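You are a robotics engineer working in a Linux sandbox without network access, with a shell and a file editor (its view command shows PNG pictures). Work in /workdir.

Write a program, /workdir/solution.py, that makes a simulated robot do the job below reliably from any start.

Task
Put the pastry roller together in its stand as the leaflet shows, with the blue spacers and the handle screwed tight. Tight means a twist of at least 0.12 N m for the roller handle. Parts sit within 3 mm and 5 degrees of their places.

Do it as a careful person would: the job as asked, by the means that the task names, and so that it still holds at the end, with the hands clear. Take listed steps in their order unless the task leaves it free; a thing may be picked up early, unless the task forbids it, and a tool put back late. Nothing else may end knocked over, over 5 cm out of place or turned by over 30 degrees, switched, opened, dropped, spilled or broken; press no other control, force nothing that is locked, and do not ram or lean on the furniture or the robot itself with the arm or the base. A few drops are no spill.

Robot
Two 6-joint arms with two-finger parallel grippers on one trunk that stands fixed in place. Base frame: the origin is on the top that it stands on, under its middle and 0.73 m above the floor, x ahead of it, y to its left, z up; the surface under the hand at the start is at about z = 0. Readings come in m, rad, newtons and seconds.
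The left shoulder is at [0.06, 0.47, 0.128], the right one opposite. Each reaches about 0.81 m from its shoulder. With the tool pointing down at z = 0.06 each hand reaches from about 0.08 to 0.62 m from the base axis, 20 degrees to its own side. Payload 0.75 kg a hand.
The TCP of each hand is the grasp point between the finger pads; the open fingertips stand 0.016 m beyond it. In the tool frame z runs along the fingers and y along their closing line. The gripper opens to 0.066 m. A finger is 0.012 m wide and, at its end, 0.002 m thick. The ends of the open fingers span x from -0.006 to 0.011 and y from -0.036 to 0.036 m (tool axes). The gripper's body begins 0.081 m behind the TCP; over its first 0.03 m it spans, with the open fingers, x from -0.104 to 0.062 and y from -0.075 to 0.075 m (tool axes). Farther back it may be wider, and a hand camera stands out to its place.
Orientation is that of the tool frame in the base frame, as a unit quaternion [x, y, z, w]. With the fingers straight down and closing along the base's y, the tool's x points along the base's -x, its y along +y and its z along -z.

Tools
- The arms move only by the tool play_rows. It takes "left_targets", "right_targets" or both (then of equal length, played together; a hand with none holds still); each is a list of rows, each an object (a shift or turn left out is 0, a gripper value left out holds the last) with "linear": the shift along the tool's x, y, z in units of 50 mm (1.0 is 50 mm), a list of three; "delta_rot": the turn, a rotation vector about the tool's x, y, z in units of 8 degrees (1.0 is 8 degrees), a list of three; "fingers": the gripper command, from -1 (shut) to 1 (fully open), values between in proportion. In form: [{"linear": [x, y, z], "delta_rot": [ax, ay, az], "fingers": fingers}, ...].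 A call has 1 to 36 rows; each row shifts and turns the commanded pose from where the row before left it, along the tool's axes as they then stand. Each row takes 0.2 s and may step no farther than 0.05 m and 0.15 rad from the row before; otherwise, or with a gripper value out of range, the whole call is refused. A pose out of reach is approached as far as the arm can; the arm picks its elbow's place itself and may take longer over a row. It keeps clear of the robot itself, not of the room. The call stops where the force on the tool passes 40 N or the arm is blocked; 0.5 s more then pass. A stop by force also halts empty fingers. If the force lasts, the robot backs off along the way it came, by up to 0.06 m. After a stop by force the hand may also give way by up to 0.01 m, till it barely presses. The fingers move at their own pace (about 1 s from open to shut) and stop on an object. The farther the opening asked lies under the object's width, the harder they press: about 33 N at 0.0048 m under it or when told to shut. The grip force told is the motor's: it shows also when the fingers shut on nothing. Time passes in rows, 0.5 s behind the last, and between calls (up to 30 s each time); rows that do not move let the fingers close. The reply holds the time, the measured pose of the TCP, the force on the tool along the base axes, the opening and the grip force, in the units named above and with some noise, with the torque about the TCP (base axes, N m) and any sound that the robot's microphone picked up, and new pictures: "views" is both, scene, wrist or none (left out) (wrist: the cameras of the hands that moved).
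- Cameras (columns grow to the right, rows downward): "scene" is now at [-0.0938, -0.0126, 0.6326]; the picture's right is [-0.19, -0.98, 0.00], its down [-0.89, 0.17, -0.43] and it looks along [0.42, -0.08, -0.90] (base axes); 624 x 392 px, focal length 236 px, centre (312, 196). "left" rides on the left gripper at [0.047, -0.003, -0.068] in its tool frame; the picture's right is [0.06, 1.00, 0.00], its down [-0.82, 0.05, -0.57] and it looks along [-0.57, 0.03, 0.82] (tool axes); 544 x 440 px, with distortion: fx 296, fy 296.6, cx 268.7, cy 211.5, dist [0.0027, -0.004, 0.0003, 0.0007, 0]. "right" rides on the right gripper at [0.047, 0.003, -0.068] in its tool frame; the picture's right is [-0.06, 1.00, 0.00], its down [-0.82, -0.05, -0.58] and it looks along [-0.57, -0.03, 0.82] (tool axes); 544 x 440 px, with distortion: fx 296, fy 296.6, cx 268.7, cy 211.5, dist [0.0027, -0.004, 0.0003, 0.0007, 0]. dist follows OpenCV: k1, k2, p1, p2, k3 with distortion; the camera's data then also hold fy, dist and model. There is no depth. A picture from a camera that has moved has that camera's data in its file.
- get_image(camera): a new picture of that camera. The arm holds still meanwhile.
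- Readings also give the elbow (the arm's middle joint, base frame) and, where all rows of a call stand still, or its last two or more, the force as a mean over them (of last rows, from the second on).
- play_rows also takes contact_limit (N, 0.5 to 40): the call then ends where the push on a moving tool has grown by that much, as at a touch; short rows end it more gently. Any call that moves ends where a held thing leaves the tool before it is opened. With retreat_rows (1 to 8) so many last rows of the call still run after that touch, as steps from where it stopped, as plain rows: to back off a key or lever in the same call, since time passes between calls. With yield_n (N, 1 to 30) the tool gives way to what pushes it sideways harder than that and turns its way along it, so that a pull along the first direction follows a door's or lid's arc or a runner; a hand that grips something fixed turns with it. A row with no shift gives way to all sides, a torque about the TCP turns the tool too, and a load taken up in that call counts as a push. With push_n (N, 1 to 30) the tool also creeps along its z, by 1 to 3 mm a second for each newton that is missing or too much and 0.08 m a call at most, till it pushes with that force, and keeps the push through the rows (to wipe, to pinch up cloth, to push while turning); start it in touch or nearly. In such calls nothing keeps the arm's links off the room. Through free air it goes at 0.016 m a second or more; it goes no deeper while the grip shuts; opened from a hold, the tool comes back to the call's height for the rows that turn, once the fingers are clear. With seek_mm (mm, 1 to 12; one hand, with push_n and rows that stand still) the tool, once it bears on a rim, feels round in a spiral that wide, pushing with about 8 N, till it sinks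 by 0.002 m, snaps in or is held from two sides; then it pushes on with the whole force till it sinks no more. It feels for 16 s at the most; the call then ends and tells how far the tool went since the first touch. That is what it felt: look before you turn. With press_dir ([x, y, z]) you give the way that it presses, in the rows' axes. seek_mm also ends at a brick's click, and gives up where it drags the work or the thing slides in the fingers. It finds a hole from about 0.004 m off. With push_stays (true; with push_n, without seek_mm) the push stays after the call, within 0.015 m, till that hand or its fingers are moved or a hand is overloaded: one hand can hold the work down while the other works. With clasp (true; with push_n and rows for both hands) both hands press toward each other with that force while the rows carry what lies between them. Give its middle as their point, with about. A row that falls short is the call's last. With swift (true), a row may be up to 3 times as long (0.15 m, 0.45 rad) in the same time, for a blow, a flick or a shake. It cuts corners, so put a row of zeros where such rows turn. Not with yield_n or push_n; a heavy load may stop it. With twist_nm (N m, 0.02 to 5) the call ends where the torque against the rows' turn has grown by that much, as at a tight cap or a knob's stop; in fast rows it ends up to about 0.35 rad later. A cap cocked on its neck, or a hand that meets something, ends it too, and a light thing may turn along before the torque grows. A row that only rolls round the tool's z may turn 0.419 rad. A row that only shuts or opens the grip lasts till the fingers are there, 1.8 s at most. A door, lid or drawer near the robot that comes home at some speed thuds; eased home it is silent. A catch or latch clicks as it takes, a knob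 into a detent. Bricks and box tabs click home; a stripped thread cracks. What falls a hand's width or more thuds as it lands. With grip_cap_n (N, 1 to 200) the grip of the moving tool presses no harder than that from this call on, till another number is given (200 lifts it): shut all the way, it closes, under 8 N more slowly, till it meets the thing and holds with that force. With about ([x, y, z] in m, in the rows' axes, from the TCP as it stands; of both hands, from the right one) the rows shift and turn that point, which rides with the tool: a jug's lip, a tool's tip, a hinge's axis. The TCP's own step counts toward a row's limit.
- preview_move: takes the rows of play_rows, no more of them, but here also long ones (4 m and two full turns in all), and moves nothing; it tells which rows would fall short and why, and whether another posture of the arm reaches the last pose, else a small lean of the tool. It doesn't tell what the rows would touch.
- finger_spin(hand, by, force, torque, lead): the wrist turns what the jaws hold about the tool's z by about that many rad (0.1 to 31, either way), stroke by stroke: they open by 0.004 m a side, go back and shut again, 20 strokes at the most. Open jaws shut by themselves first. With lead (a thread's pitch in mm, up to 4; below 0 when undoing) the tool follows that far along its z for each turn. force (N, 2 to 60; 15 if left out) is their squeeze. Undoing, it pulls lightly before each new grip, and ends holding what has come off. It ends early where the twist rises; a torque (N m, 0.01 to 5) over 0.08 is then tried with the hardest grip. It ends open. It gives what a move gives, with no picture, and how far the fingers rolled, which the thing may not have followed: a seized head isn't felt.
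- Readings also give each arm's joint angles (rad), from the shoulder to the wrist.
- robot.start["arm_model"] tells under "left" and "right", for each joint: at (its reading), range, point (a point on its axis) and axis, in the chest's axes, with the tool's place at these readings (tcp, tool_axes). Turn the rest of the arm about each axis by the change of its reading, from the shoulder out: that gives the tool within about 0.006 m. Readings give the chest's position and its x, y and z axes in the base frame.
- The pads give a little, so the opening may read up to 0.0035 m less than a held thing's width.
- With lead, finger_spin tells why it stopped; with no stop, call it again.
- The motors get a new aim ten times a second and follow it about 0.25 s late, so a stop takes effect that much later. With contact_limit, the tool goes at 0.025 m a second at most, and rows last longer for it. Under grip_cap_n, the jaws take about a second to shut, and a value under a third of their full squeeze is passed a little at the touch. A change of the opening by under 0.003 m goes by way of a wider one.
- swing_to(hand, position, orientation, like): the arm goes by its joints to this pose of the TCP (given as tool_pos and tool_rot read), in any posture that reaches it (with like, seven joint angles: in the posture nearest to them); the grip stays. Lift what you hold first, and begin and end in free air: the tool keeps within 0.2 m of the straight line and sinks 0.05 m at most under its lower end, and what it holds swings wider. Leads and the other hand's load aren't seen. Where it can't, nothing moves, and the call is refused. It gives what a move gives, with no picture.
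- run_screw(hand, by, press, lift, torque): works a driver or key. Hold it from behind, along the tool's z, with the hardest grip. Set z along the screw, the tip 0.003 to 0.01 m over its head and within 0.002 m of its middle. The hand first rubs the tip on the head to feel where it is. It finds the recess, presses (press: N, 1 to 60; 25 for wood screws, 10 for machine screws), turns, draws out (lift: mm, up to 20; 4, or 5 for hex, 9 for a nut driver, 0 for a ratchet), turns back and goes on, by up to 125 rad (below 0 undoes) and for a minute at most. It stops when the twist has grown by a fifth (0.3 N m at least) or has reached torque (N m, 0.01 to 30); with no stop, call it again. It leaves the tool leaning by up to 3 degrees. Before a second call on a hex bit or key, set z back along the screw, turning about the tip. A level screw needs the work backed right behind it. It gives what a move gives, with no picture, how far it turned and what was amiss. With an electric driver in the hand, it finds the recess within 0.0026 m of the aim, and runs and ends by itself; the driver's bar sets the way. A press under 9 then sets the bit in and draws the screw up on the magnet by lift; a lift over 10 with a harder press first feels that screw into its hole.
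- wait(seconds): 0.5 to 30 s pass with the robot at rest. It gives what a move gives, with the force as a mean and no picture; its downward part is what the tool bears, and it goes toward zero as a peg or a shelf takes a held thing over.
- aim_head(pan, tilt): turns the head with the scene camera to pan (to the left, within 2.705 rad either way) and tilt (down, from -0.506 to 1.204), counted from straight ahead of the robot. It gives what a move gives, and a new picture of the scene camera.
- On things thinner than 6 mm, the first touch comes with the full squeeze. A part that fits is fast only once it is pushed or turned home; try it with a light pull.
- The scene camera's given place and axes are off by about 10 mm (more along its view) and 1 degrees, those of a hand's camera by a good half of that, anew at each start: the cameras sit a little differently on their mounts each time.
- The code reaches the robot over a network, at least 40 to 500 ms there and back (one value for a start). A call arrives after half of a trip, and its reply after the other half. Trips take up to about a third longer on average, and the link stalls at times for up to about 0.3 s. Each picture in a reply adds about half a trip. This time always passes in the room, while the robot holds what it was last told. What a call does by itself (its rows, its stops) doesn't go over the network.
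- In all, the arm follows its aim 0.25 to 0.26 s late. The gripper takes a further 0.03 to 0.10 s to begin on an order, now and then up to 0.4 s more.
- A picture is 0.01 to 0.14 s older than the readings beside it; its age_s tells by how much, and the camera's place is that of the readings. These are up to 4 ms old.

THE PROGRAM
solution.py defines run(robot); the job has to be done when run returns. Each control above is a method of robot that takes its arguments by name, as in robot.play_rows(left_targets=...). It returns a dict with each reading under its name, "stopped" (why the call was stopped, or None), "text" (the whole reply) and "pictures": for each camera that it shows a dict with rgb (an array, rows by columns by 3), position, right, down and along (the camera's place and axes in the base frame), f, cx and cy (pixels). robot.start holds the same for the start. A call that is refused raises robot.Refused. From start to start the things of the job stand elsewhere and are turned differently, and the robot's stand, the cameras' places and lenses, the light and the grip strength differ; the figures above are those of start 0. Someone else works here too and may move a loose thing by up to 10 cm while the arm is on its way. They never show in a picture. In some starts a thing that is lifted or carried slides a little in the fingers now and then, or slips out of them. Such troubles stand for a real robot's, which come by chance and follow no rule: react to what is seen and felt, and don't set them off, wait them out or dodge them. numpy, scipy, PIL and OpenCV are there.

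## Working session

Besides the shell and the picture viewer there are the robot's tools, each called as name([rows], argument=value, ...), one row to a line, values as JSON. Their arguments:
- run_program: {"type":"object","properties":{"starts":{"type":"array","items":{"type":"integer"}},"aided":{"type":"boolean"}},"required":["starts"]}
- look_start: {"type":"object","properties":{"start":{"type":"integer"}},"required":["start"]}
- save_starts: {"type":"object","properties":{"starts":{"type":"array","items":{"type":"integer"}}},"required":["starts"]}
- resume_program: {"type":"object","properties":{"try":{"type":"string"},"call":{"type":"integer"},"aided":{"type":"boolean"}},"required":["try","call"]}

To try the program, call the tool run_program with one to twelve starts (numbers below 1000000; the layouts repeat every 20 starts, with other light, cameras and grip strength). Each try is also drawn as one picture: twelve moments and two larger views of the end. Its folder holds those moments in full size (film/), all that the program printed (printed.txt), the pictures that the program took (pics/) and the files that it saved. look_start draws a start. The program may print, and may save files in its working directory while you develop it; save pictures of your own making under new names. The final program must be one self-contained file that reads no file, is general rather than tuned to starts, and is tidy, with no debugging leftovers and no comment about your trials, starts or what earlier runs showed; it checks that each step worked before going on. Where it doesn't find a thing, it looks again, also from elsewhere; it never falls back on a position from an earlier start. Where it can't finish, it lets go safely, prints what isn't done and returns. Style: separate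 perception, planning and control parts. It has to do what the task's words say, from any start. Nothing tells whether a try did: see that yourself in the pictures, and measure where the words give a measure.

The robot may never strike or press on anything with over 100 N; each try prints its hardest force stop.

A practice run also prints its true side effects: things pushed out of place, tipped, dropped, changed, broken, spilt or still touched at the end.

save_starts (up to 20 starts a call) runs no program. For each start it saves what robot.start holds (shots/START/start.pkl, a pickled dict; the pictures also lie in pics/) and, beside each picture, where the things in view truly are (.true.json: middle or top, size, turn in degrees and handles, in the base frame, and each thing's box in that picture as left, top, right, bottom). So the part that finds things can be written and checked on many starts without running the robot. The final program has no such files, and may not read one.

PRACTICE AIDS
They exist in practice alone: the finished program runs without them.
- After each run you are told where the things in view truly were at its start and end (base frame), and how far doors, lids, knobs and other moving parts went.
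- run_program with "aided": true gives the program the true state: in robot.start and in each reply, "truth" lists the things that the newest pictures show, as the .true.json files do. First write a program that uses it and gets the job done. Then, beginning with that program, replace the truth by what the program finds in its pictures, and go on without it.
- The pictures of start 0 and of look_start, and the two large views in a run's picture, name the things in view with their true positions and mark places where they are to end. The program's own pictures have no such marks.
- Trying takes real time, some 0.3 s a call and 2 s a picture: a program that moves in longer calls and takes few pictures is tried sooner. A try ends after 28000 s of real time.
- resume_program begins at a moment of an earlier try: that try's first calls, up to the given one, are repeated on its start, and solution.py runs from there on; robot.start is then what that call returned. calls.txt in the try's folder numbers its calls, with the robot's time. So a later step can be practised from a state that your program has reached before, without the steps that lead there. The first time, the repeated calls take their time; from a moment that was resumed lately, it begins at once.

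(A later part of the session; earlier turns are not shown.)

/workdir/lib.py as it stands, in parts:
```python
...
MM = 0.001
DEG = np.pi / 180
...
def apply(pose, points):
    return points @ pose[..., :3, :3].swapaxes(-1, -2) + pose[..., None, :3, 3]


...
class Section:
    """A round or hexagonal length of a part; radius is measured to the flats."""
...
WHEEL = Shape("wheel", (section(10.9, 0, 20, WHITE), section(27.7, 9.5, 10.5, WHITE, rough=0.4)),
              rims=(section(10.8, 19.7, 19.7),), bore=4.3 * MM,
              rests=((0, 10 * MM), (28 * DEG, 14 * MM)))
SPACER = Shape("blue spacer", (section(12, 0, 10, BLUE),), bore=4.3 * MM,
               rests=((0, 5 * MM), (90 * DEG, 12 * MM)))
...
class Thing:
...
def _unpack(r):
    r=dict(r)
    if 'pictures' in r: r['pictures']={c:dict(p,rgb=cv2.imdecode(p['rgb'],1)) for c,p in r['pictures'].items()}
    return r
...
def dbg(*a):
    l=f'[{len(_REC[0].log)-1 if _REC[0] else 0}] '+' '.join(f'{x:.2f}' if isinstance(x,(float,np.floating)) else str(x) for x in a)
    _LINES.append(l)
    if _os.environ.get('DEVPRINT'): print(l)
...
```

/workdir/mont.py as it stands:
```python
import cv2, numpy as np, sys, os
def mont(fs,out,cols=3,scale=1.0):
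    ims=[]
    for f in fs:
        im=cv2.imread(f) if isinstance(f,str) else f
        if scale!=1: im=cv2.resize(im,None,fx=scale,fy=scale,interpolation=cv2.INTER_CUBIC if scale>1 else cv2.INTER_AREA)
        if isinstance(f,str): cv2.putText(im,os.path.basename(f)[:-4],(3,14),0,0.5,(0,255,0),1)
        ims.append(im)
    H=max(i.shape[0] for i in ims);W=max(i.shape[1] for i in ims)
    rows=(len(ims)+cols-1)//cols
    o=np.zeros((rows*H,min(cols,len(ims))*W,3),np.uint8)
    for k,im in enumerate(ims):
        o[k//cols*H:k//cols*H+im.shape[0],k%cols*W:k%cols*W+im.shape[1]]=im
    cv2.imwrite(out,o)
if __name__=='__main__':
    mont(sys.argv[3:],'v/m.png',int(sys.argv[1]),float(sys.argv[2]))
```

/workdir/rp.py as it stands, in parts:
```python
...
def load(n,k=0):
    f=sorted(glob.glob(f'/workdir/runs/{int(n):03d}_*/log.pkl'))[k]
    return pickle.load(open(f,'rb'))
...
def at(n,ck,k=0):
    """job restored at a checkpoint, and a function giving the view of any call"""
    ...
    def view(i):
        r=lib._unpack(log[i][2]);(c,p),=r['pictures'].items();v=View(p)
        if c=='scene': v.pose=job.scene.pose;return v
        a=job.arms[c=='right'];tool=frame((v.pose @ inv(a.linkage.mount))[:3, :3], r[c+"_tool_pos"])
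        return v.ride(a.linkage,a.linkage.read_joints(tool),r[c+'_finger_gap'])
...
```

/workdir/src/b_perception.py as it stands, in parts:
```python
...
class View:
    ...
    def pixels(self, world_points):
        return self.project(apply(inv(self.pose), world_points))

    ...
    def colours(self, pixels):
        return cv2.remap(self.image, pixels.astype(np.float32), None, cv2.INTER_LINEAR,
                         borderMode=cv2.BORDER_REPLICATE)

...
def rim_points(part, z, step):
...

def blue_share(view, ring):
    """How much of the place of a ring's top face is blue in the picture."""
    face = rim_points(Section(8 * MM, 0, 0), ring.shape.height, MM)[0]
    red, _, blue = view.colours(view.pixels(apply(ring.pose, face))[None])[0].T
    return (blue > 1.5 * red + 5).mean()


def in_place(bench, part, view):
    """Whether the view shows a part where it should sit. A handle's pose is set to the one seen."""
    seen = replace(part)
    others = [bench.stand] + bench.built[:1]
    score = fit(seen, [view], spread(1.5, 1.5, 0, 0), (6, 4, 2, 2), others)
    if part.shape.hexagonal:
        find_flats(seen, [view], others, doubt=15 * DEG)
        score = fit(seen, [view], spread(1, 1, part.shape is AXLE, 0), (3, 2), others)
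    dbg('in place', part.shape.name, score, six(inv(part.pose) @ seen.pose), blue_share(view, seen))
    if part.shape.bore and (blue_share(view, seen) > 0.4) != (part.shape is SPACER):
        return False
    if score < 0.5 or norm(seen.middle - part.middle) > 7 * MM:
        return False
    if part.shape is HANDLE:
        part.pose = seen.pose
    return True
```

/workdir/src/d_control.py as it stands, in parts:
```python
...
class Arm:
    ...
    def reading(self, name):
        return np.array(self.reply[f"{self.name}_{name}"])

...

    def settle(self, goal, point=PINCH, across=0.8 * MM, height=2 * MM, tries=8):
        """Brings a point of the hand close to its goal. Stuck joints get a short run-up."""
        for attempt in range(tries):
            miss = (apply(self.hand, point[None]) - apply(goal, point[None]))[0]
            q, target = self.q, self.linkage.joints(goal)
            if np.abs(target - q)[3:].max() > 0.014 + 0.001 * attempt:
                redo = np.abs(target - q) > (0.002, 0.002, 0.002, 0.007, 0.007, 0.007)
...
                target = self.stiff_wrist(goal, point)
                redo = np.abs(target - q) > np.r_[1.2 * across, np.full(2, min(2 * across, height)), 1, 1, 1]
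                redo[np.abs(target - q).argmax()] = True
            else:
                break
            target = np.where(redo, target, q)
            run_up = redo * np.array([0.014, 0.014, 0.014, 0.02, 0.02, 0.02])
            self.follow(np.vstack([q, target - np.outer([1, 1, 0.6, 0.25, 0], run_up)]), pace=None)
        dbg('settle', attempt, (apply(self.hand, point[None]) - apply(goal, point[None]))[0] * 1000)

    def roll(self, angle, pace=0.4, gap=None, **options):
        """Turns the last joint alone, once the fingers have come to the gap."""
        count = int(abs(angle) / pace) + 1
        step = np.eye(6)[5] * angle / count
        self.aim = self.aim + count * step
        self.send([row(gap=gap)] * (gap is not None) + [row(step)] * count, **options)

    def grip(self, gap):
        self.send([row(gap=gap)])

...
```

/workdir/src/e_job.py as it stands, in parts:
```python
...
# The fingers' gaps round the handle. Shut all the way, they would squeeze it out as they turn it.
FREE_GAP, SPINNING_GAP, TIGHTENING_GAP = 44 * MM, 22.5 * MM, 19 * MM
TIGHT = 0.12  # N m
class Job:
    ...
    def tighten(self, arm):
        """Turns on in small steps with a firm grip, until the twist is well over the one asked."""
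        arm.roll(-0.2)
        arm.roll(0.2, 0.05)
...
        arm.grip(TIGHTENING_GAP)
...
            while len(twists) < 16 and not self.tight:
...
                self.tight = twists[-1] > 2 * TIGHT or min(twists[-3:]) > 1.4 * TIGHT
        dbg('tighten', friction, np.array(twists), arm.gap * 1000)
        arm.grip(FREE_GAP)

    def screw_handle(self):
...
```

```bash
cd /workdir; grep -v -e ' find ' -e 'stock' runs/018_start20/dbg.txt | cut -c1-150 | grep -v -e ' down ' -e 'load ' | head -150
```

```text
[17] calibrated [0.96 0.95] [  1.38  -1.93   0.06   1.35   0.81  -0.02  -0.32  -2.62  -0.28   5.57   3.83 -29.45   2.65  -1.66  -0.91  -0.25   2.93  -
[25] calibrated [0.95 0.95] [  1.33  -1.94   0.19   0.34   0.52  -0.04  -0.8   -1.25   5.97   5.67   3.11 -29.84   1.13 -20.97  -0.72  -0.46   3.69  -
[40] calibrated [0.97 0.96] [  1.49  -2.61  -0.67   1.64  -3.45  -0.67 -12.18   3.47  -4.39  33.3   13.37 -13.49  -3.77   4.3    2.     0.65  -3.33   
[48] calibrated [0.97 0.96] [  1.43  -2.49  -0.53   1.51  -2.81  -0.67 -12.3    2.31  -4.62  33.12  13.01 -13.97   0.09   6.67   1.83   0.46  -3.52   
[48] CHECKPOINT survey 0 real 191 t 178
[48] fetch axle left True [278.95 147.75 103.57] tilt 27.00 [-0.78  0.02  2.06 -0.48  0.84  1.34]
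[52] again axle 0.59 [ 0.76 -0.33  0.16 -0.33  0.16 10.  ]
[54] again axle 0.75 [-0.65 -0.3  -0.09 -0.07  0.33 -1.  ]
[58] settle 4 [ 0.47  0.19 -0.91]
[59] gap 6.50 30.4
[63] stand 0.65 [ 0.39  0.09  0.    0.    0.   -0.14]
[63] stand 0.65 [ 0.4   0.1   0.    0.    0.   -0.04]
[69] settle 4 [-0.4  -0.03 -0.9 ]
[77] in place axle 0.92 [ 0.3  -0.38 -0.25 -0.08 -0.13 -3.  ] 0.00
[77] CHECKPOINT add_part 1 real 260 t 263
[77] fetch wheel right True [ 274.02 -147.41   19.37] tilt 29.00 [0.73 0.23 2.05 0.63 0.87 1.35]
[80] again wheel 1.01 [ 0.42 -0.19  0.49  0.    0.    0.  ]
[82] again wheel 0.98 [0.22 0.15 0.15 0.   0.   0.  ]
[83] settle 1 [-0.72 -0.05  0.61]
[84] gap 20.80 31.2
[89] tip 0.81 [-0.62 -0.81 -0.11]
[93] settle 2 [0.43 0.43 0.1 ]
[102] in place wheel 0.99 [ 0.45 -1.27  1.47  0.    0.   -0.  ] 0.00
[102] CHECKPOINT add_part 2 real 316 t 316
[102] fetch blue spacer left True [106.32   4.91  13.9 ] tilt 29.00 [-1.31  0.34  1.93 -0.66  0.6  -1.84]
[106] again blue spacer 0.88 [ 0.06  0.11 -0.15  0.    0.    0.  ]
[108] again blue spacer 0.92 [ 0.11  0.32 -0.39  0.    0.    0.  ]
[114] settle 6 [-0.51  0.32 -0.04]
[115] gap 22.90 31.3
[119] stand 1.00 [-0.36 -0.09  0.    0.    0.   -0.  ]
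[119] tip 0.59 [-0.47  0.71 -0.18]
[126] settle 5 [-0.39  0.44 -1.17]
[135] in place blue spacer 0.83 [-0.45  0.47 -0.41  0.    0.    0.  ] 0.27
[137] in place blue spacer 0.95 [-0.42  0.26 -0.56  0.    0.    0.  ] 0.76
[137] CHECKPOINT add_part 3 real 390 t 384
[137] fetch wheel right True [ 118.46 -308.95   19.17] tilt 29.00 [ 0.8  -0.1   2.5   0.35  1.14  0.58]
[140] again wheel 1.03 [0.41 0.24 0.49 0.   0.   0.  ]
[142] again wheel 1.02 [0.02 0.02 0.17 0.   0.   0.  ]
[146] settle 4 [-0.38  0.78  0.36]
[147] gap 20.80 31.0
[151] tip 0.89 [-0.2  -0.41 -0.23]
[154] settle 1 [-0.22  0.75  0.78]
[163] in place wheel 0.88 [ 1.13 -0.23  2.01  0.    0.   -0.  ] 0.00
[163] CHECKPOINT add_part 4 real 450 t 438
[163] fetch blue spacer left True [111.49  79.95  13.92] tilt 29.00 [-1.17  0.29  2.01 -0.67  0.89 -1.23]
[167] again blue spacer 0.82 [-0.02  0.29 -0.13  0.    0.    0.  ]
[169] again blue spacer 0.95 [ 0.2   0.08 -0.46  0.    0.    0.  ]
[172] settle 3 [-0.27 -0.    0.02]
[173] gap 22.20 30.8
[177] stand 1.00 [-0.2  -0.08  0.    0.    0.   -0.  ]
[177] tip 0.69 [-0.74  0.78 -0.33]
[186] settle 7 [-0.02  0.75  1.49]
[195] in place blue spacer 0.84 [ 0.14  0.56 -0.52  0.    0.   -0.  ] 0.39
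[197] in place blue spacer 0.89 [ 0.18  0.34 -0.69  0.    0.   -0.  ] 0.78
[197] CHECKPOINT add_part 5 real 516 t 505
[197] fetch wheel right True [ 234.41 -331.27   19.32] tilt 29.00 [0.48 0.12 2.21 0.19 1.27 0.37]
[200] again wheel 1.03 [ 0.58 -0.22  0.61  0.    0.    0.  ]
[202] again wheel 0.12 [ 4.41 -4.07 -0.01  0.    0.    0.  ]
[202] SETBACK the wheel is not where it was
[204] stand 0.95 [ 0.83  0.08  0.    0.    0.   -0.  ]
[204] fetch wheel right True [  67.66 -148.65   10.  ] tilt 29.00 [1.25 0.22 2.1  0.52 1.06 0.93]
[206] again wheel 0.39 [-3.76  0.65 -0.    0.    0.    0.  ]
[206] other 0.77 [   3.81    1.24    6.58   35.19   -2.79 -148.81]
[206] fetch wheel right True [  67.15 -148.12   15.57] tilt 29.00 [1.52 0.05 2.21 0.06 0.79 1.48]
[208] again wheel 0.87 [ 1.23 -0.89  2.06  1.09  0.73  0.  ]
[210] again wheel 0.87 [-0.07  0.21 -1.98 -0.27  0.06  0.  ]
[213] settle 3 [-0.34  0.66 -0.29]
[214] gap 20.40 30.9
[219] tip 0.67 [-1.6   0.19 -0.24]
[226] settle 5 [-0.32 -0.21  0.67]
[235] in place wheel 0.94 [-0.98  1.5   1.37  0.    0.    0.  ] 0.00
[235] CHECKPOINT add_part 6 real 605 t 586
[235] fetch blue spacer left True [369.9  188.63  14.  ] tilt 29.00 [-0.99  0.36  1.88  0.63  0.96  1.26]
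[238] again blue spacer 0.94 [ 0.08 -0.3  -0.19  0.    0.    0.  ]
[240] again blue spacer 1.01 [-0.23 -0.04 -0.46  0.    0.    0.  ]
[241] settle 1 [-0.98 -0.03  0.11]
[242] gap 22.00 31.0
[247] tip 0.97 [-0.62 -0.32 -0.37]
[253] settle 4 [0.34 0.59 1.54]
[261] in place blue spacer 0.80 [ 0.56 -0.53 -0.74  0.    0.   -0.  ] 0.47
[261] CHECKPOINT add_part 7 real 688 t 643
[261] fetch wheel right True [ 150.39 -304.13   21.21] tilt 29.00 [ 1.01 -0.29  2.56  0.06  0.91  2.25]
[264] again wheel 0.56 [-1.62 -1.64  3.09  0.01 -0.56 -0.  ]
[264] other 0.99 [  4.29   0.74  -1.06  25.75 -15.67 -75.93]
[264] fetch wheel right True [ 151.33 -305.42   19.43] tilt 29.00 [ 0.64 -0.08  2.48  0.4   1.11  0.65]
[266] again wheel 1.04 [ 0.36 -0.72  0.45  0.    0.    0.  ]
[268] again wheel 1.01 [0.33 0.17 0.03 0.   0.   0.  ]
[269] settle 1 [ 0.89  0.63 -0.32]
[270] gap 20.30 31.5
[275] tip 0.90 [-0.69 -1.01 -0.14]
[285] settle 7 [ 1.37  2.21 -2.2 ]
[293] in place wheel 0.94 [ 1.38 -0.66  0.67  0.    0.   -0.  ] 0.00
[293] CHECKPOINT add_part 8 real 802 t 708
[293] fetch handle right True [393.43 -85.39  41.01] tilt 15.00 [ 0.96  0.53  1.47 -0.28  0.99  1.07]
[296] again handle 0.88 [1.04 0.15 0.06 0.   0.   4.  ]
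[298] again handle 0.70 [ 0.12 -0.87  0.28  0.    0.   -9.  ]
[305] settle 7 [-0.99 -0.27  0.59]
[306] gap 23.30 31.0
[312] tip 0.76 [-1.21 -0.57 -0.62]
[317] settle 3 [-0.2  -0.63  0.35]
[323] in place handle 0.84 [-1.49  0.36 -0.43  0.    0.    2.  ] 0.00
[323] CHECKPOINT add_part 9 real 874 t 766
[326] in place handle 0.88 [ 1.13 -0.71 -0.32  0.    0.   -0.  ] 0.00
[328] in place handle 0.83 [ 0.87  0.22  0.82  0.    0.   -0.  ] 0.00
[330] settle 2 [ 0.27 -0.18 -1.68]
[332] stroke 0.75 0.04 23.90 [234.36  -0.76 227.08]
[334] stroke 1.50 0.02 23.70 [234.15  -1.55 225.78]
[336] stroke 2.25 0.02 23.80 [234.36  -0.96 227.88]
[338] stroke 3.00 -0.04 23.90 [233.85  -1.74 230.07]
[340] stroke 3.75 0.03 23.80 [234.56  -0.66 225.18]
[342] stroke 3.93 -0.00 23.60 [234.07   0.78 228.4 ]
[344] STOPPED stopped in row 6 (left hand): the torque grew by the amount asked; the commanded pose is now the measured one
[345] stroke 3.98 0.02 43.80 [234.21  -1.07 224.9 ]
[346] in place handle 0.62 [-0.99  1.17  0.27  0.    0.   10.  ] 0.00
[352] settle 3 [-0.05  0.17 -1.16]
[364] tighten 0.01 [0.   0.   0.03 0.05 0.04 0.06 0.14 0.13 0.17 0.22 0.19] 23.50
[368] in place handle 0.82 [  0.24  -0.99  -0.14   0.     0.   -14.  ] 0.00
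[368] CHECKPOINT screw_handle 9 real 1030 t 862
```

View /workdir/runs/018_start20/film.png

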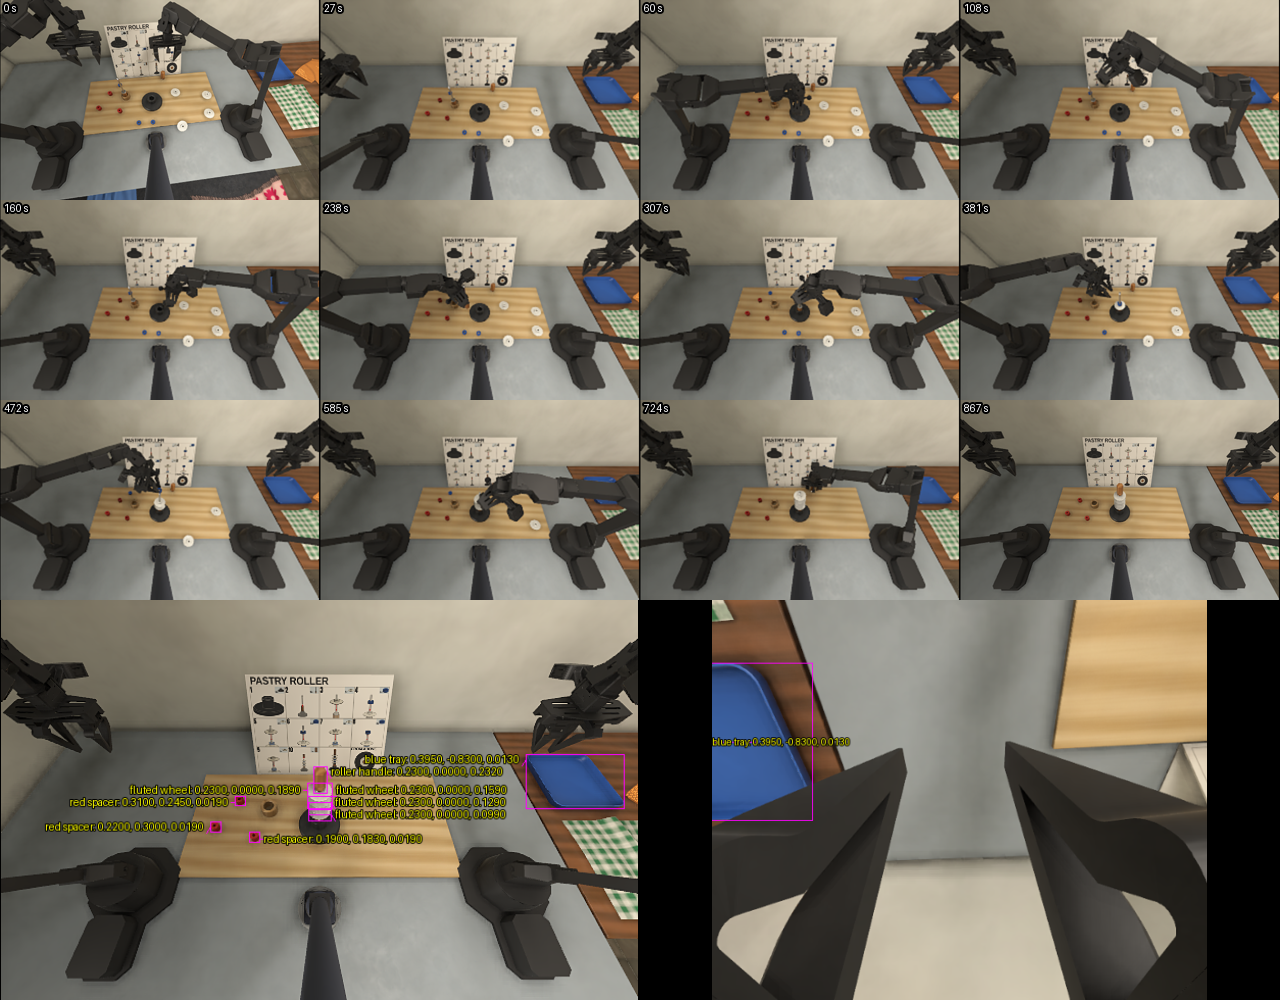

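```bash
cd /workdir; cat > tt.py <<'EOF'
"""tt.py run k i0 i1 [names]: truth and readings per call"""
from rp import *
def line(log,i,names):
    n,k,r=log[i]
    h=next((h for h in('left','right') if h+'_targets' in k or k.get('hand')==h),None)
    s=f"{i} {n[:4]} {h and h[0]} n{len(k.get(str(h)+'_targets',[]))} t{r.get('t')} "
    s+=' | '.join(f"{t['name'].split()[-1][:2]} {np.round(np.array(t['centre'])*1000).astype(int)} y{t['yaw']:.0f} t{t['tilt']}" for t in r.get('truth',[]) if any(x in t['name'] for x in names))
    if h and h+'_torque' in r:
        z=Rotation.from_quat(r[h+'_tool_rot']).as_matrix()[:,2]
        s+=f" F{r[h+'_contact_force']} tw {-np.dot(r[h+'_torque'],z):.2f} gap {r[h+'_finger_gap']*1000:.1f} gf {r[h+'_grip_force']} j6 {r[h+'_joint angles'][6]}"
    return s
if __name__=='__main__':
    log=load(sys.argv[1],int(sys.argv[2]))
    for i in range(int(sys.argv[3]),min(len(log),int(sys.argv[4]))): print(line(log,i,sys.argv[5:] or('handle','axle','stand')))
EOF
python3 tt.py 18 0 340 368; for s in 21 22; do grep -A22 'add_part 9' runs/018_start$s/dbg.txt | cut -c1-150; done
```

```text
340 play l n13 t822.1 ax [232   1 121] y-31 t2 | ha [235   1 233] y84 t2 | st [230   0  34] y-90 t0 F[-4.9, 12.9, -3.4] tw 0.03 gap 23.8 gf 6.6 j6 -2.068
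341 play l n9 t825.3 ax [230   0 119] y-30 t0 | ha [230   0 232] y84 t0 | st [230   0  34] y-90 t0 F[-4.4, 10.5, -4.7] tw 0.01 gap 43.9 gf 0.1 j6 1.045
342 play l n4 t827.1 ax [231   2 120] y-31 t2 | ha [233   5 232] y19 t2 | st [230   0  34] y-90 t0 F[-5.6, 17.0, -5.2] tw -0.00 gap 23.6 gf 6.8 j6 -0.058
343 play l n4 t829.3 ax [230   0 119] y-30 t0 | ha [230   0 232] y19 t0 | st [230   0  34] y-90 t0 F[0.9, -0.9, 1.4] tw -0.04 gap 43.5 gf 0.1 j6 0.963
344 play l n28 t832.6 ax [231   1 119] y-32 t1 | ha [231   2 232] y1 t1 | st [230   0  34] y-90 t0 F[5.1, -14.6, 9.1] tw -0.06 gap 23.7 gf 8.2 j6 0.677
345 play l n1 t834.0 ax [230   0 119] y-32 t0 | ha [230   0 232] y2 t0 | st [230   0  34] y-90 t0 F[4.6, -12.5, 7.5] tw 0.02 gap 43.8 gf 0.1 j6 0.681
346 play l n1 t834.8 ax [230   0 119] y-32 t0 | ha [230   0 232] y2 t0 | st [230   0  34] y-90 t0 F[4.5, -12.7, 7.7] tw 0.04 gap 43.8 gf 0.0 j6 0.681
347 play l n3 t836.0 ax [230   0 119] y-32 t0 | ha [230   0 232] y2 t0 | st [230   0  34] y-90 t0 F[5.7, -15.5, 8.5] tw -0.03 gap 43.8 gf 0.0 j6 -0.178
348 swin l n0 t836.8 ax [230   0 119] y-32 t0 | ha [230   0 232] y2 t0 | st [230   0  34] y-90 t0 F[-3.8, 8.2, -5.9] tw 0.06 gap 43.8 gf 0.1 j6 -0.183
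349 play l n6 t838.6 ax [230   0 119] y-32 t0 | ha [230   0 232] y2 t0 | st [230   0  34] y-90 t0 F[3.5, -10.1, 6.3] tw 0.05 gap 43.8 gf 0.0 j6 -0.187
350 play l n6 t840.4 ax [230   0 119] y-32 t0 | ha [230   0 232] y2 t0 | st [230   0  34] y-90 t0 F[-3.6, 7.3, -0.8] tw 0.03 gap 43.8 gf 0.1 j6 -0.195
351 play l n6 t842.2 ax [230   0 119] y-32 t0 | ha [230   0 232] y2 t0 | st [230   0  34] y-90 t0 F[-0.8, 2.1, 2.1] tw -0.04 gap 43.8 gf 0.2 j6 -0.195
352 play l n6 t843.9 ax [230   0 119] y-32 t0 | ha [230   0 232] y2 t0 | st [230   0  34] y-90 t0 F[1.6, -7.2, 7.4] tw 0.03 gap 43.8 gf 0.1 j6 -0.195
353 play l n1 t844.7 ax [230   0 119] y-32 t0 | ha [230   0 232] y2 t0 | st [230   0  34] y-90 t0 F[2.0, -6.2, 6.1] tw 0.00 gap 43.8 gf 0.1 j6 0.0
354 play l n5 t846.3 ax [230   0 119] y-32 t0 | ha [230   0 232] y2 t0 | st [230   0  34] y-90 t0 F[-4.0, 9.4, -1.4] tw 0.01 gap 43.8 gf 0.0 j6 -0.192
355 play l n1 t848.0 ax [230   0 119] y-32 t0 | ha [230   0 232] y2 t0 | st [230   0  34] y-90 t0 F[-3.1, 6.9, 0.4] tw -0.03 gap 24.0 gf 26.8 j6 -0.192
356 play l n1 t848.8 ax [230   0 119] y-31 t0 | ha [231  -1 232] y2 t0 | st [230   0  34] y-90 t0 F[0.5, 1.5, 3.5] tw 0.04 gap 23.8 gf 25.6 j6 -0.222
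357 play l n1 t849.7 ax [231  -1 119] y-32 t0 | ha [231  -1 232] y2 t0 | st [230   0  34] y-90 t0 F[-3.5, 10.2, 0.5] tw 0.06 gap 23.8 gf 25.7 j6 -0.258
358 play l n1 t850.5 ax [231  -1 119] y-32 t0 | ha [231  -1 232] y2 t0 | st [230   0  34] y-90 t0 F[6.2, -16.0, 14.5] tw 0.05 gap 23.7 gf 18.6 j6 -0.293
359 play l n1 t851.3 ax [231  -1 119] y-33 t0 | ha [231  -1 232] y0 t0 | st [230   0  34] y-90 t0 F[3.3, -9.3, 13.4] tw 0.07 gap 23.7 gf 18.5 j6 -0.323
360 play l n1 t852.1 ax [230   0 119] y-34 t0 | ha [231   0 232] y-1 t0 | st [230   0  34] y-90 t0 F[-8.6, 20.5, -3.7] tw 0.15 gap 23.7 gf 18.7 j6 -0.358
361 play l n1 t852.9 ax [230   0 119] y-35 t0 | ha [231   0 232] y-2 t0 | st [230   0  34] y-90 t0 F[-1.1, 2.6, 2.5] tw 0.14 gap 23.5 gf 17.9 j6 -0.387
362 play l n1 t853.9 ax [230   0 119] y-35 t0 | ha [231   0 232] y-3 t0 | st [230   0  34] y-90 t0 F[-0.9, 2.3, 3.7] tw 0.18 gap 23.5 gf 17.9 j6 -0.421
363 play l n1 t854.6 ax [230   0 119] y-35 t0 | ha [231   0 232] y-5 t0 | st [230   0  34] y-90 t0 F[5.0, -15.0, 15.8] tw 0.23 gap 23.5 gf 18.2 j6 -0.459
364 play l n1 t855.4 ax [230   0 119] y-35 t0 | ha [231  -1 232] y-6 t0 | st [230   0  34] y-90 t0 F[6.3, -18.5, 17.9] tw 0.20 gap 23.5 gf 18.3 j6 -0.485
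365 play l n1 t856.4 ax [230   0 119] y-35 t0 | ha [230   0 232] y-6 t0 | st [230   0  34] y-90 t0 F[3.0, -9.6, 7.5] tw 0.00 gap 44.5 gf 0.1 j6 -0.506
366 play l n2 t858.2 ax [230   0 119] y-35 t0 | ha [230   0 232] y-6 t0 | st [230   0  34] y-90 t0 F[0.2, -1.6, 1.8] tw -0.00 gap 65.6 gf 0.0 j6 -0.511
367 play l n10 t860.8 ax [230   0 119] y-35 t0 | ha [230   0 232] y-6 t0 | st [230   0  34] y-90 t0 F[1.1, -5.3, -3.7] tw 0.03 gap 65.6 gf 0.0 j6 -0.56
[381] CHECKPOINT add_part 9 real 1064 t 919
[383] in place handle 0.78 [-0.34 -1.5   0.31  0.    0.    2.  ] 0.00
[385] in place handle 0.62 [-0.2  -0.16  0.19  0.    0.    2.  ] 0.00
[388] settle 3 [-0.95 -0.08  0.88]
[390] stroke 0.75 0.03 24.50 [333.4   -7.45 225.81]
[392] stroke 1.50 0.02 24.90 [333.74  -8.25 227.49]
[394] stroke 2.25 0.04 24.40 [332.83  -6.26 223.78]
[396] stroke 3.00 0.02 24.90 [333.39  -5.64 223.37]
[398] stroke 3.75 0.05 24.10 [332.32  -6.45 223.69]
[400] stroke 3.93 0.05 24.10 [334.15  -6.83 225.51]
[402] STOPPED stopped in row 7 (right hand): the torque grew by the amount asked; the commanded pose is now the measured one
[403] stroke 3.99 -0.01 43.90 [333.59  -4.3  225.31]
[404] in place handle 0.64 [-0.27  0.53 -0.3   0.    0.    5.  ] 0.00
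[410] settle 3 [-0.56 -2.18 -2.76]
[415] tighten 0.04 [0.   0.   0.13 0.24] 23.50
[419] in place handle 0.67 [-0.34 -1.01  0.82  0.    0.    1.  ] 0.00
[419] CHECKPOINT screw_handle 9 real 1206 t 1013
[295] CHECKPOINT add_part 9 real 722 t 628
[298] in place handle 0.81 [1.13 1.05 1.17 0.   0.   0.  ] 0.00
[300] in place handle 0.69 [ 0.05 -0.31 -0.66  0.    0.    1.  ] 0.00
[301] settle 1 [ 0.76 -0.14  0.01]
[303] stroke 0.75 0.06 23.80 [282.98  46.74 231.67]
[305] stroke 1.50 0.09 23.80 [282.97  46.5  230.37]
[307] stroke 2.25 0.05 23.90 [283.78  46.44 229.77]
[309] stroke 3.00 0.05 24.00 [283.17  46.7  229.58]
[311] stroke 3.75 0.06 23.80 [284.27  46.34 227.57]
[313] stroke 3.93 0.03 23.90 [283.13  47.52 227.89]
[315] STOPPED stopped in row 8 (left hand): the torque grew by the amount asked; the commanded pose is now the measured one
[316] stroke 3.99 0.04 44.10 [282.05  46.49 228.  ]
[317] in place handle 0.78 [-0.66  0.28 -0.09  0.    0.    4.  ] 0.00
[320] settle 1 [-0.84  0.11  1.5 ]
[330] tighten 0.05 [0.   0.   0.04 0.12 0.13 0.16 0.17 0.18 0.2 ] 23.80
[334] in place handle 0.80 [ 0.61 -0.75 -0.09  0.    0.   -5.  ] 0.00
[334] CHECKPOINT screw_handle 9 real 898 t 717
```

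```bash
cd /workdir; python3 tt.py 18 0 199 205 wheel | cut -c1-330; grep -h 'in place' runs/018_start2[12]/dbg.txt | grep -v handle | cut -c1-100; ls runs/018_start20/pics | head -5; ls runs/018_start20/pics | wc -l; du -sh runs; df -h /workdir | tail -1
```

```text
199 play r n12 t513.0 wh [230   0  99] y-132 t0 | wh [230   1 129] y52 t0 | wh [  66 -147   14] y-113 t27 | wh [ 235 -330   19] y-48 t0 F[2.3, 0.4, 5.1] tw 0.06 gap 41.9 gf 0.1 j6 0.38
200 play r n1 t513.8 wh [230   0  99] y-132 t0 | wh [230   1 129] y52 t0 | wh [  66 -147   14] y-113 t27 | wh [ 235 -330   19] y-48 t0 F[1.5, -0.5, 4.7] tw 0.07 gap 41.9 gf 0.2 j6 0.38
201 play r n10 t516.5 wh [230   0  99] y-132 t0 | wh [230   1 129] y52 t0 | wh [  66 -147   14] y-113 t27 | wh [ 152 -305   19] y-48 t0 F[2.7, 0.3, 3.9] tw 0.03 gap 41.9 gf 0.0 j6 0.379
202 play r n1 t517.3 wh [230   0  99] y-132 t0 | wh [230   1 129] y52 t0 | wh [  66 -147   14] y-113 t27 | wh [ 152 -305   19] y-48 t0 F[1.8, 0.1, 3.8] tw 0.01 gap 41.9 gf 0.1 j6 0.379
203 play r n14 t521.5 wh [230   0  99] y-132 t0 | wh [230   1 129] y52 t0 | wh [  66 -147   14] y-113 t27 | wh [ 152 -305   19] y-48 t0 F[2.3, 0.9, -5.9] tw -0.03 gap 41.9 gf 0.0 j6 -0.084
204 aim_ None n0 t522.5 wh [230   0  99] y-132 t0 | wh [230   1 129] y52 t0 | wh [  66 -147   14] y-113 t27 | wh [ 152 -305   19] y-48 t0
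[77] in place axle 0.92 [-0.01  0.36 -0.45  0.25  0.29 -3.  ] 0.00
[113] in place wheel 0.95 [-0.6   0.73  2.92  0.    0.    0.  ] 0.00
[146] in place blue spacer 0.92 [-0.55  0.12 -0.51  0.    0.    0.  ] 0.78
[214] in place wheel 0.95 [-0.68  1.16  2.18  0.    0.    0.  ] 0.00
[237] in place blue spacer 0.89 [ 0.23  0.34 -0.96  0.    0.    0.  ] 0.29
[239] in place blue spacer 0.95 [ 0.36  0.42 -1.25  0.    0.    0.  ] 0.80
[264] in place wheel 0.97 [ 0.35 -0.08  2.3   0.    0.   -0.  ] 0.00
[292] in place blue spacer 0.89 [ 0.5  -0.31 -1.01  0.    0.    0.  ] 0.25
[294] in place blue spacer 0.93 [ 0.49 -0.11 -1.21  0.    0.    0.  ] 0.80
[321] in place wheel 0.97 [ 1.   -0.76  1.8   0.    0.    0.  ] 0.00
[77] in place axle 0.92 [-0.04  0.43 -0.62  0.1  -0.04 -0.  ] 0.00
[103] in place wheel 0.97 [-0.16  0.06  3.48  0.    0.   -0.  ] 0.00
[126] in place blue spacer 0.76 [ 0.17 -0.19 -0.51  0.    0.    0.  ] 0.76
[151] in place wheel 0.95 [0.09 0.35 3.5  0.   0.   0.  ] 0.00
[178] in place blue spacer 0.72 [-0.22 -0.19 -0.49  0.    0.    0.  ] 0.76
[210] in place wheel 0.90 [ 0.65 -1.14  2.64  0.    0.   -0.  ] 0.00
[238] in place blue spacer 0.77 [-0.26  0.13 -1.22  0.    0.    0.  ] 0.78
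[264] in place wheel 0.90 [-1.6   0.41  2.23  0.    0.   -0.  ] 0.00
000_left.json
000_left.png
000_right.json
000_right.png
000_scene.json
180
671M	runs
/dev/vda        252G  2.2G   80G   3% /
```

```bash
cd /workdir; python3 tt.py 18 0 318 324 handle axle | cut -c1-150; echo; python3 tt.py 18 1 378 381 handle axle| cut -c1-150;python3 tt.py 18 1 411 417 handle axle| cut -c1-150; echo;  python3 tt.py 18 2 292 295 handle axle| cut -c1-150; python3 tt.py 18 2 322 332 handle axle| cut -c1-150; sed -n '/^\[146\] CHECK/,/^\[214\]/p' runs/018_start21/dbg.txt | cut -c1-130
```

```text
318 play r n7 t757.8 ax [230   1 119] y-30 t1 | ha [231   1 242] y-10 t1 F[1.5, 3.0, 4.1] tw 0.00 gap 23.3 gf 31.2 j6 -0.155
319 play r n5 t759.4 ax [230   0 119] y-30 t0 | ha [231   0 241] y-10 t2 F[7.0, 16.2, 5.2] tw -0.01 gap 23.3 gf 31.3 j6 -0.154
320 play r n6 t761.1 ax [231   1 119] y-30 t0 | ha [231   1 237] y-10 t0 F[5.0, 14.6, 6.3] tw -0.02 gap 23.3 gf 31.1 j6 -0.159
321 play r n1 t762.6 ax [230   0 119] y-30 t0 | ha [230   0 237] y-10 t0 F[0.6, 0.2, -4.3] tw 0.04 gap 36.1 gf 0.1 j6 -0.161
322 play r n9 t765.0 ax [230   0 119] y-30 t0 | ha [230   0 237] y-10 t0 F[-0.3, 2.3, -5.9] tw -0.01 gap 36.1 gf 0.1 j6 -0.175
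323 play r n1 t765.8 ax [230   0 119] y-30 t0 | ha [230   0 237] y-10 t0 F[0.3, 1.7, -6.6] tw 0.00 gap 36.1 gf 0.0 j6 -0.175

378 play r n6 t914.0 ax [331  -1 119] y-90 t1 | ha [331  -2 237] y-22 t1 F[11.3, 21.0, 8.2] tw -0.02 gap 23.3 gf 33.2 j6 -0.093
379 play r n1 t915.2 ax [330   0 119] y-90 t0 | ha [330   0 237] y-22 t0 F[12.7, 22.8, 9.9] tw -0.02 gap 36.2 gf 0.0 j6 -0.093
380 play r n9 t917.9 ax [330   0 119] y-90 t0 | ha [330   0 237] y-22 t0 F[-0.6, -1.3, -9.3] tw -0.05 gap 36.2 gf 0.0 j6 -0.101
411 play r n1 t1000.5 ax [330   0 119] y-94 t0 | ha [330   0 232] y-18 t0 F[-12.2, -25.1, -12.1] tw -0.03 gap 43.9 gf 0.1 j6 -0.391
412 play r n5 t1002.4 ax [330   0 119] y-94 t0 | ha [330   0 232] y-18 t0 F[-1.1, -4.5, -0.8] tw 0.04 gap 43.9 gf 0.0 j6 -0.204
413 play r n1 t1004.3 ax [330   0 119] y-94 t0 | ha [330   0 232] y-18 t0 F[1.8, 2.5, 5.2] tw -0.00 gap 23.7 gf 19.3 j6 -0.201
414 play r n1 t1005.4 ax [330   0 119] y-95 t0 | ha [330   0 232] y-18 t0 F[-12.7, -24.8, -7.2] tw 0.17 gap 23.7 gf 18.5 j6 -0.178
415 play r n1 t1006.4 ax [330   0 119] y-95 t0 | ha [330   0 232] y-19 t0 F[1.8, 2.1, 3.4] tw 0.28 gap 23.5 gf 18.6 j6 -0.148
416 play r n1 t1007.9 ax [330   0 119] y-95 t0 | ha [330   0 232] y-19 t0 F[-11.7, -23.5, -11.2] tw 0.03 gap 44.6 gf 0.1 j6 -0.133

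292 play r n6 t624.0 ax [280  50 119] y-30 t0 | ha [280  50 237] y99 t0 F[11.0, 23.0, 9.6] tw 0.04 gap 23.6 gf 20.3 j6 -0.077
293 play r n1 t624.9 ax [280  50 119] y-30 t0 | ha [280  50 237] y99 t0 F[7.4, 16.0, 5.7] tw 0.06 gap 36.4 gf 0.0 j6 -0.077
294 play r n9 t627.3 ax [280  50 119] y-30 t0 | ha [280  50 237] y99 t0 F[6.8, 17.5, 7.6] tw -0.00 gap 36.4 gf 0.0 j6 -0.084
322 play l n5 t703.3 ax [280  50 119] y-34 t0 | ha [280  50 232] y108 t0 F[-6.8, 11.4, -5.8] tw 0.05 gap 44.1 gf 0.1 j6 0.422
323 play l n1 t704.9 ax [280  50 119] y-34 t0 | ha [280  50 232] y108 t0 F[-1.6, 3.0, 1.2] tw -0.02 gap 23.8 gf 11.9 j6 0.421
324 play l n1 t705.7 ax [280  50 119] y-35 t0 | ha [280  50 232] y108 t0 F[-1.3, 1.8, 2.6] tw 0.09 gap 23.8 gf 12.4 j6 0.396
325 play l n1 t706.5 ax [280  50 119] y-35 t0 | ha [280  50 232] y108 t0 F[1.8, -5.3, 6.3] tw 0.17 gap 23.8 gf 12.6 j6 0.363
326 play l n1 t707.2 ax [280  50 119] y-35 t0 | ha [280  50 232] y106 t0 F[-1.7, 1.7, 2.3] tw 0.18 gap 23.8 gf 12.6 j6 0.328
327 play l n1 t708.0 ax [280  50 119] y-35 t0 | ha [280  50 232] y105 t0 F[3.7, -8.5, 8.5] tw 0.22 gap 23.8 gf 12.6 j6 0.295
328 play l n1 t708.7 ax [280  50 119] y-35 t0 | ha [280  50 232] y103 t0 F[3.4, -8.6, 10.0] tw 0.23 gap 23.8 gf 12.6 j6 0.257
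329 play l n1 t709.5 ax [280  50 119] y-35 t0 | ha [280  50 232] y102 t0 F[0.5, -2.9, 6.7] tw 0.24 gap 23.8 gf 11.9 j6 0.232
330 play l n1 t710.2 ax [280  50 119] y-35 t0 | ha [280  50 232] y100 t0 F[-6.2, 12.2, -0.9] tw 0.26 gap 23.8 gf 12.4 j6 0.194
331 play l n1 t712.2 ax [280  50 119] y-35 t0 | ha [280  50 232] y100 t0 F[-2.3, 6.7, -4.8] tw -0.02 gap 43.6 gf 0.1 j6 0.195
[146] CHECKPOINT add_part 3 real 401 t 420
[146] fetch wheel left True [463.96  66.71  19.25] tilt 29.00 [-0.66  0.58  1.46 -0.45  0.78 -2.17]
[149] again wheel 1.00 [-0.24  0.75  0.55  0.    0.    0.  ]
[151] again wheel 1.04 [ 0.07 -0.11  0.39  0.    0.    0.  ]
[159] settle 7 [-1.12 -1.07  0.87]
[160] gap 20.30 33.2
[162] load 0.90 (0, 0, 0) [ 1.27 -0.   -0.37  0.32  0.42  0.18] gap 20.30
[164] load 0.92 (0, 0, 0) [-0.21  0.05  0.5   0.26 -0.25  0.14] gap 20.30
[164] tip 0.79 [ 0.42 -0.19 -0.2 ]
[166] load 0.89 (0, 0, 0) [-0.46  0.09  1.02  0.03  0.43  0.03] gap 20.30
[174] settle 7 [-0.03 -0.55  0.61]
[175] down 3.00 [ 1.69 -0.66 -0.24 -0.38 -0.27  0.4 ] [ 11.1 -15.5   6.6]
[176] down 8.00 [ 2.17 -0.58 -0.15 -1.09 -1.04  0.63] [ 11.4 -13.9   9.8]
[177] load 0.96 (0, 0, 0) [ 0.29 -0.06 -0.62 -0.15  0.   -0.08] gap 20.30
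[180] load 0.89 (0, 0, 0) [ 0.32 -0.02 -0.71 -0.04 -0.27 -0.02] gap 20.30
[182] load 0.90 (0, 0, 0) [ 0.03 -0.02 -0.04  0.17 -0.21  0.09] gap 20.30
[182] tip 0.71 [ 0.04 -0.4  -0.5 ]
[184] load 0.87 (0, 0, 0) [-0.3  -0.06  0.61  0.48  0.11  0.26] gap 20.30
[192] settle 7 [ 1.42 -0.52 -0.16]
[193] down 3.00 [ 3.7   0.24  0.94 -0.38 -0.34  0.48] [  9.  -13.5   4.9]
[194] down 8.00 [ 0.91 -1.47  1.07 -1.08 -0.91  0.17] [ 12.1 -14.1   8.4]
[195] load 0.94 (0, 0, 0) [-0.01  0.09  0.14 -0.64  0.26 -0.34] gap 20.20
[198] load 0.88 (0, 0, 0) [ 0.47 -0.07 -1.1   0.15 -0.22  0.07] gap 20.20
[200] load 0.90 (0, 0, 0) [-0.22  0.02  0.48  0.07 -0.14  0.04] gap 20.20
[200] tip 0.64 [ 0.34 -0.68 -0.46]
[202] load 0.84 (0, 0, 0) [ 0.27 -0.06 -0.41  0.48  1.06  0.26] gap 20.20
[205] settle 3 [ 0.37 -0.14 -1.33]
[206] down 3.00 [ 2.09  0.24  1.14 -0.45 -0.27  0.07] [ 12.  -15.9   6.6]
[207] down 8.00 [-1.31 -2.02 -5.15 -0.43 -0.46 -0.06] [ 11.7 -15.7   5.9]
[208] down 16.00 [  1.88  -0.18 -13.78  -0.43  -0.29   0.07] [ 0.6 -3.6  4.8]
[209] down 30.00 [ -0.95  -1.93 -31.05  -0.25  -0.37  -0.24] [ 4.2 -3.6  5.2]
[210] down 60.00 [  2.32   0.63 -58.17  -0.37  -0.36   0.09] [ 2.1 -2.2  5.6]
[211] down 92.56 [  0.74  -2.06 -89.97  -0.75  -0.41  -0.05] [ 1.8 -1.   5.3]
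[214] in place wheel 0.95 [-0.68  1.16  2.18  0.    0.    0.  ] 0.00
```

```bash
cd /workdir; cat > sh.py <<'EOF'
"""sh.py cols scale run:k:call ... -> v/m.png"""
from rp import *
L={};ims=[]
for a in sys.argv[3:]:
    n,k,c=map(int,a.split(':'))
    if (n,k) not in L: L[n,k]=load(n,k)
    for p in lib._unpack(L[n,k][c][2])['pictures'].values():
        im=np.ascontiguousarray(p['rgb'][...,::-1]);cv2.putText(im,a,(3,16),0,.6,(0,255,0),2);ims.append(im)
mont(ims,'v/m.png',int(sys.argv[1]),float(sys.argv[2]))
EOF
python3 sh.py 3 0.75 18:0:135 18:0:137 18:1:292 18:0:52 18:0:63 18:1:164; python3 -c "
from rp import *
print(load(18,1)[164][2]['truth'][:2])"
```

```text
[{'name': 'roller axle', 'centre': [0.33, 0.0, 0.119], 'size': [0.026, 0.028, 0.189], 'yaw': -90.0, 'tilt': 0, 'foot_top_z': [0.025, 0.214]}, {'name': 'fluted wheel', 'centre': [0.371, 0.024, 0.232], 'size': [0.057, 0.057, 0.02], 'yaw': 28.0, 'tilt': 1, 'foot_top_z': [0.221, 0.242]}]
```

View /workdir/v/m.png

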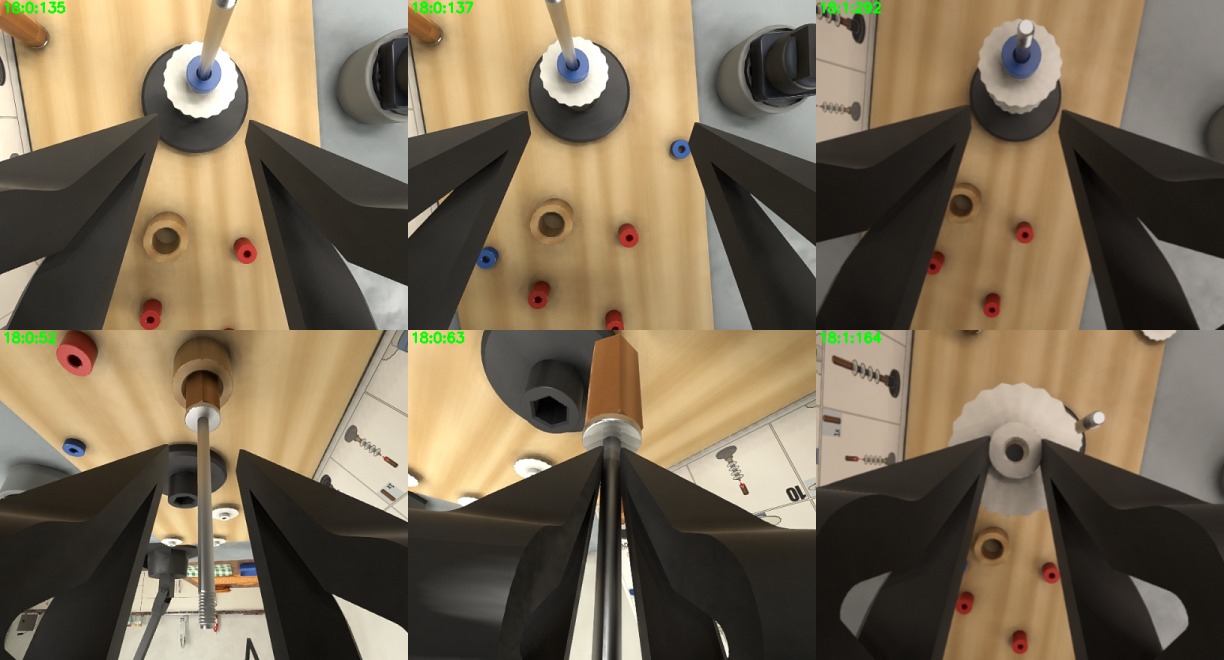

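```bash
cd /workdir && python3 - <<'EOF'
p='/workdir/src/b_perception.py';s=open(p).read()
a=s.index('def blue_share(');b=s.index('def in_place(')
s=s[:a]+'''def blue_share(view, ring):
    """How much of the place of a ring's top face is bluer than the wheel around it."""
    def blueness(radius):
        circle = rim_points(Section(radius, 0, 0), ring.shape.height, MM)[0]
        red, _, blue = view.colours(view.pixels(apply(ring.pose, circle))[None])[0].T
        return (blue + 5) / (red + 5)
    return (blueness(8.5 * MM) > 1.22 * np.median(blueness(18 * MM))).mean()


'''+s[b:]
open(p,'w').write(s)
p='/workdir/src/d_control.py';s=open(p).read()
s=s.replace('height=2 * MM, tries=8):','height=2 * MM, tries=12):')
s=s.replace('''            elif norm(miss[:2]) > across or abs(miss[Z]) > height:''','''            elif max(norm(miss[:2]) / across, abs(miss[Z]) / height) > 1 + 0.1 * attempt:''')
open(p,'w').write(s)
p='/workdir/src/e_job.py';s=open(p).read()
a=s.index('        friction, twists = max');b=s.index("        dbg('tighten'")
s=s[:a]+'''        friction, twists = max(arm.twist, 0), [0, 0]
        for gap in (SPINNING_GAP, TIGHTENING_GAP):
            arm.grip(gap)
        prised_open = arm.gap + 0.8 * MM
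        with suppress(Stopped):
            while len(twists) < 22 and twists[-1] < 2.7 * TIGHT and arm.gap < prised_open:
                arm.roll(2 * DEG)
                twists.append(arm.twist - friction)
        self.tight = np.mean(sorted(twists)[-2:]) > 1.6 * TIGHT
'''+s[b:]
s=s.replace("np.array(twists), arm.gap * 1000)","np.array(twists), arm.gap * 1000, arm.reading('grip_force'))")
s=s.replace('22.5 * MM, 19 * MM','22.5 * MM, 18 * MM')
open(p,'w').write(s)
EOF
./build.sh; python3 o9.py | grep 'in place'; cat > o10.py <<'EOF'
from rp import *
for k,ck,c in ((0,102,135),(0,163,195),(1,264,292)):
    job,view,log=at(18,ck,k);b=job.bench
    print(in_place(b,Thing(SPACER,b.seat),view(c)))
    b.built.append(Thing(SPACER,b.seat));print(in_place(b,Thing(WHEEL,b.seat),view(c)))
EOF
python3 o10.py
```

```text
[182] in place blue spacer 0.52 [ 1.35  0.15 -0.1   0.    0.   -0.  ] 0.00
[182] in place blue spacer 1.00 [ 0.39  0.05 -0.35  0.    0.   -0.  ] 0.79
[209] in place wheel 0.48 [ 0.75  0.18  3.59  0.    0.   -0.  ] 1.00
[209] in place wheel 0.99 [ 0.39 -0.06  2.94  0.    0.   -0.  ] 0.00
[237] in place blue spacer 0.42 [ 0.6  -0.33  0.01  0.    0.   -0.  ] 0.00
[237] in place blue spacer 1.00 [ 0.04  0.42 -0.58  0.    0.   -0.  ] 1.00
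[284] in place wheel 0.57 [ 0.5   0.47 -2.1   0.    0.   -0.  ] 1.00
[284] in place wheel 0.92 [ 0.79 -0.54  2.09  0.    0.   -0.  ] 0.00
[315] in place handle 0.26 [-0.27 -0.47  0.31  0.    0.   -0.  ] 0.96
[102] in place blue spacer 0.88 [-0.69  0.47 -0.35  0.    0.   -0.  ] 0.81
True
[102] in place wheel 0.23 [ 0.09 -0.56  0.25  0.    0.   -0.  ] 0.49
False
[163] in place blue spacer 0.81 [-0.26  0.47 -0.49  0.    0.   -0.  ] 0.83
True
[163] in place wheel 0.22 [-0.49  0.04 -0.33  0.    0.   -0.  ] 0.47
False
[264] in place blue spacer 0.89 [ 0.47 -0.38 -1.01  0.    0.   -0.  ] 0.83
True
[264] in place wheel 0.17 [-0.65 -0.15  0.38  0.    0.   -0.  ] 1.00
False
```

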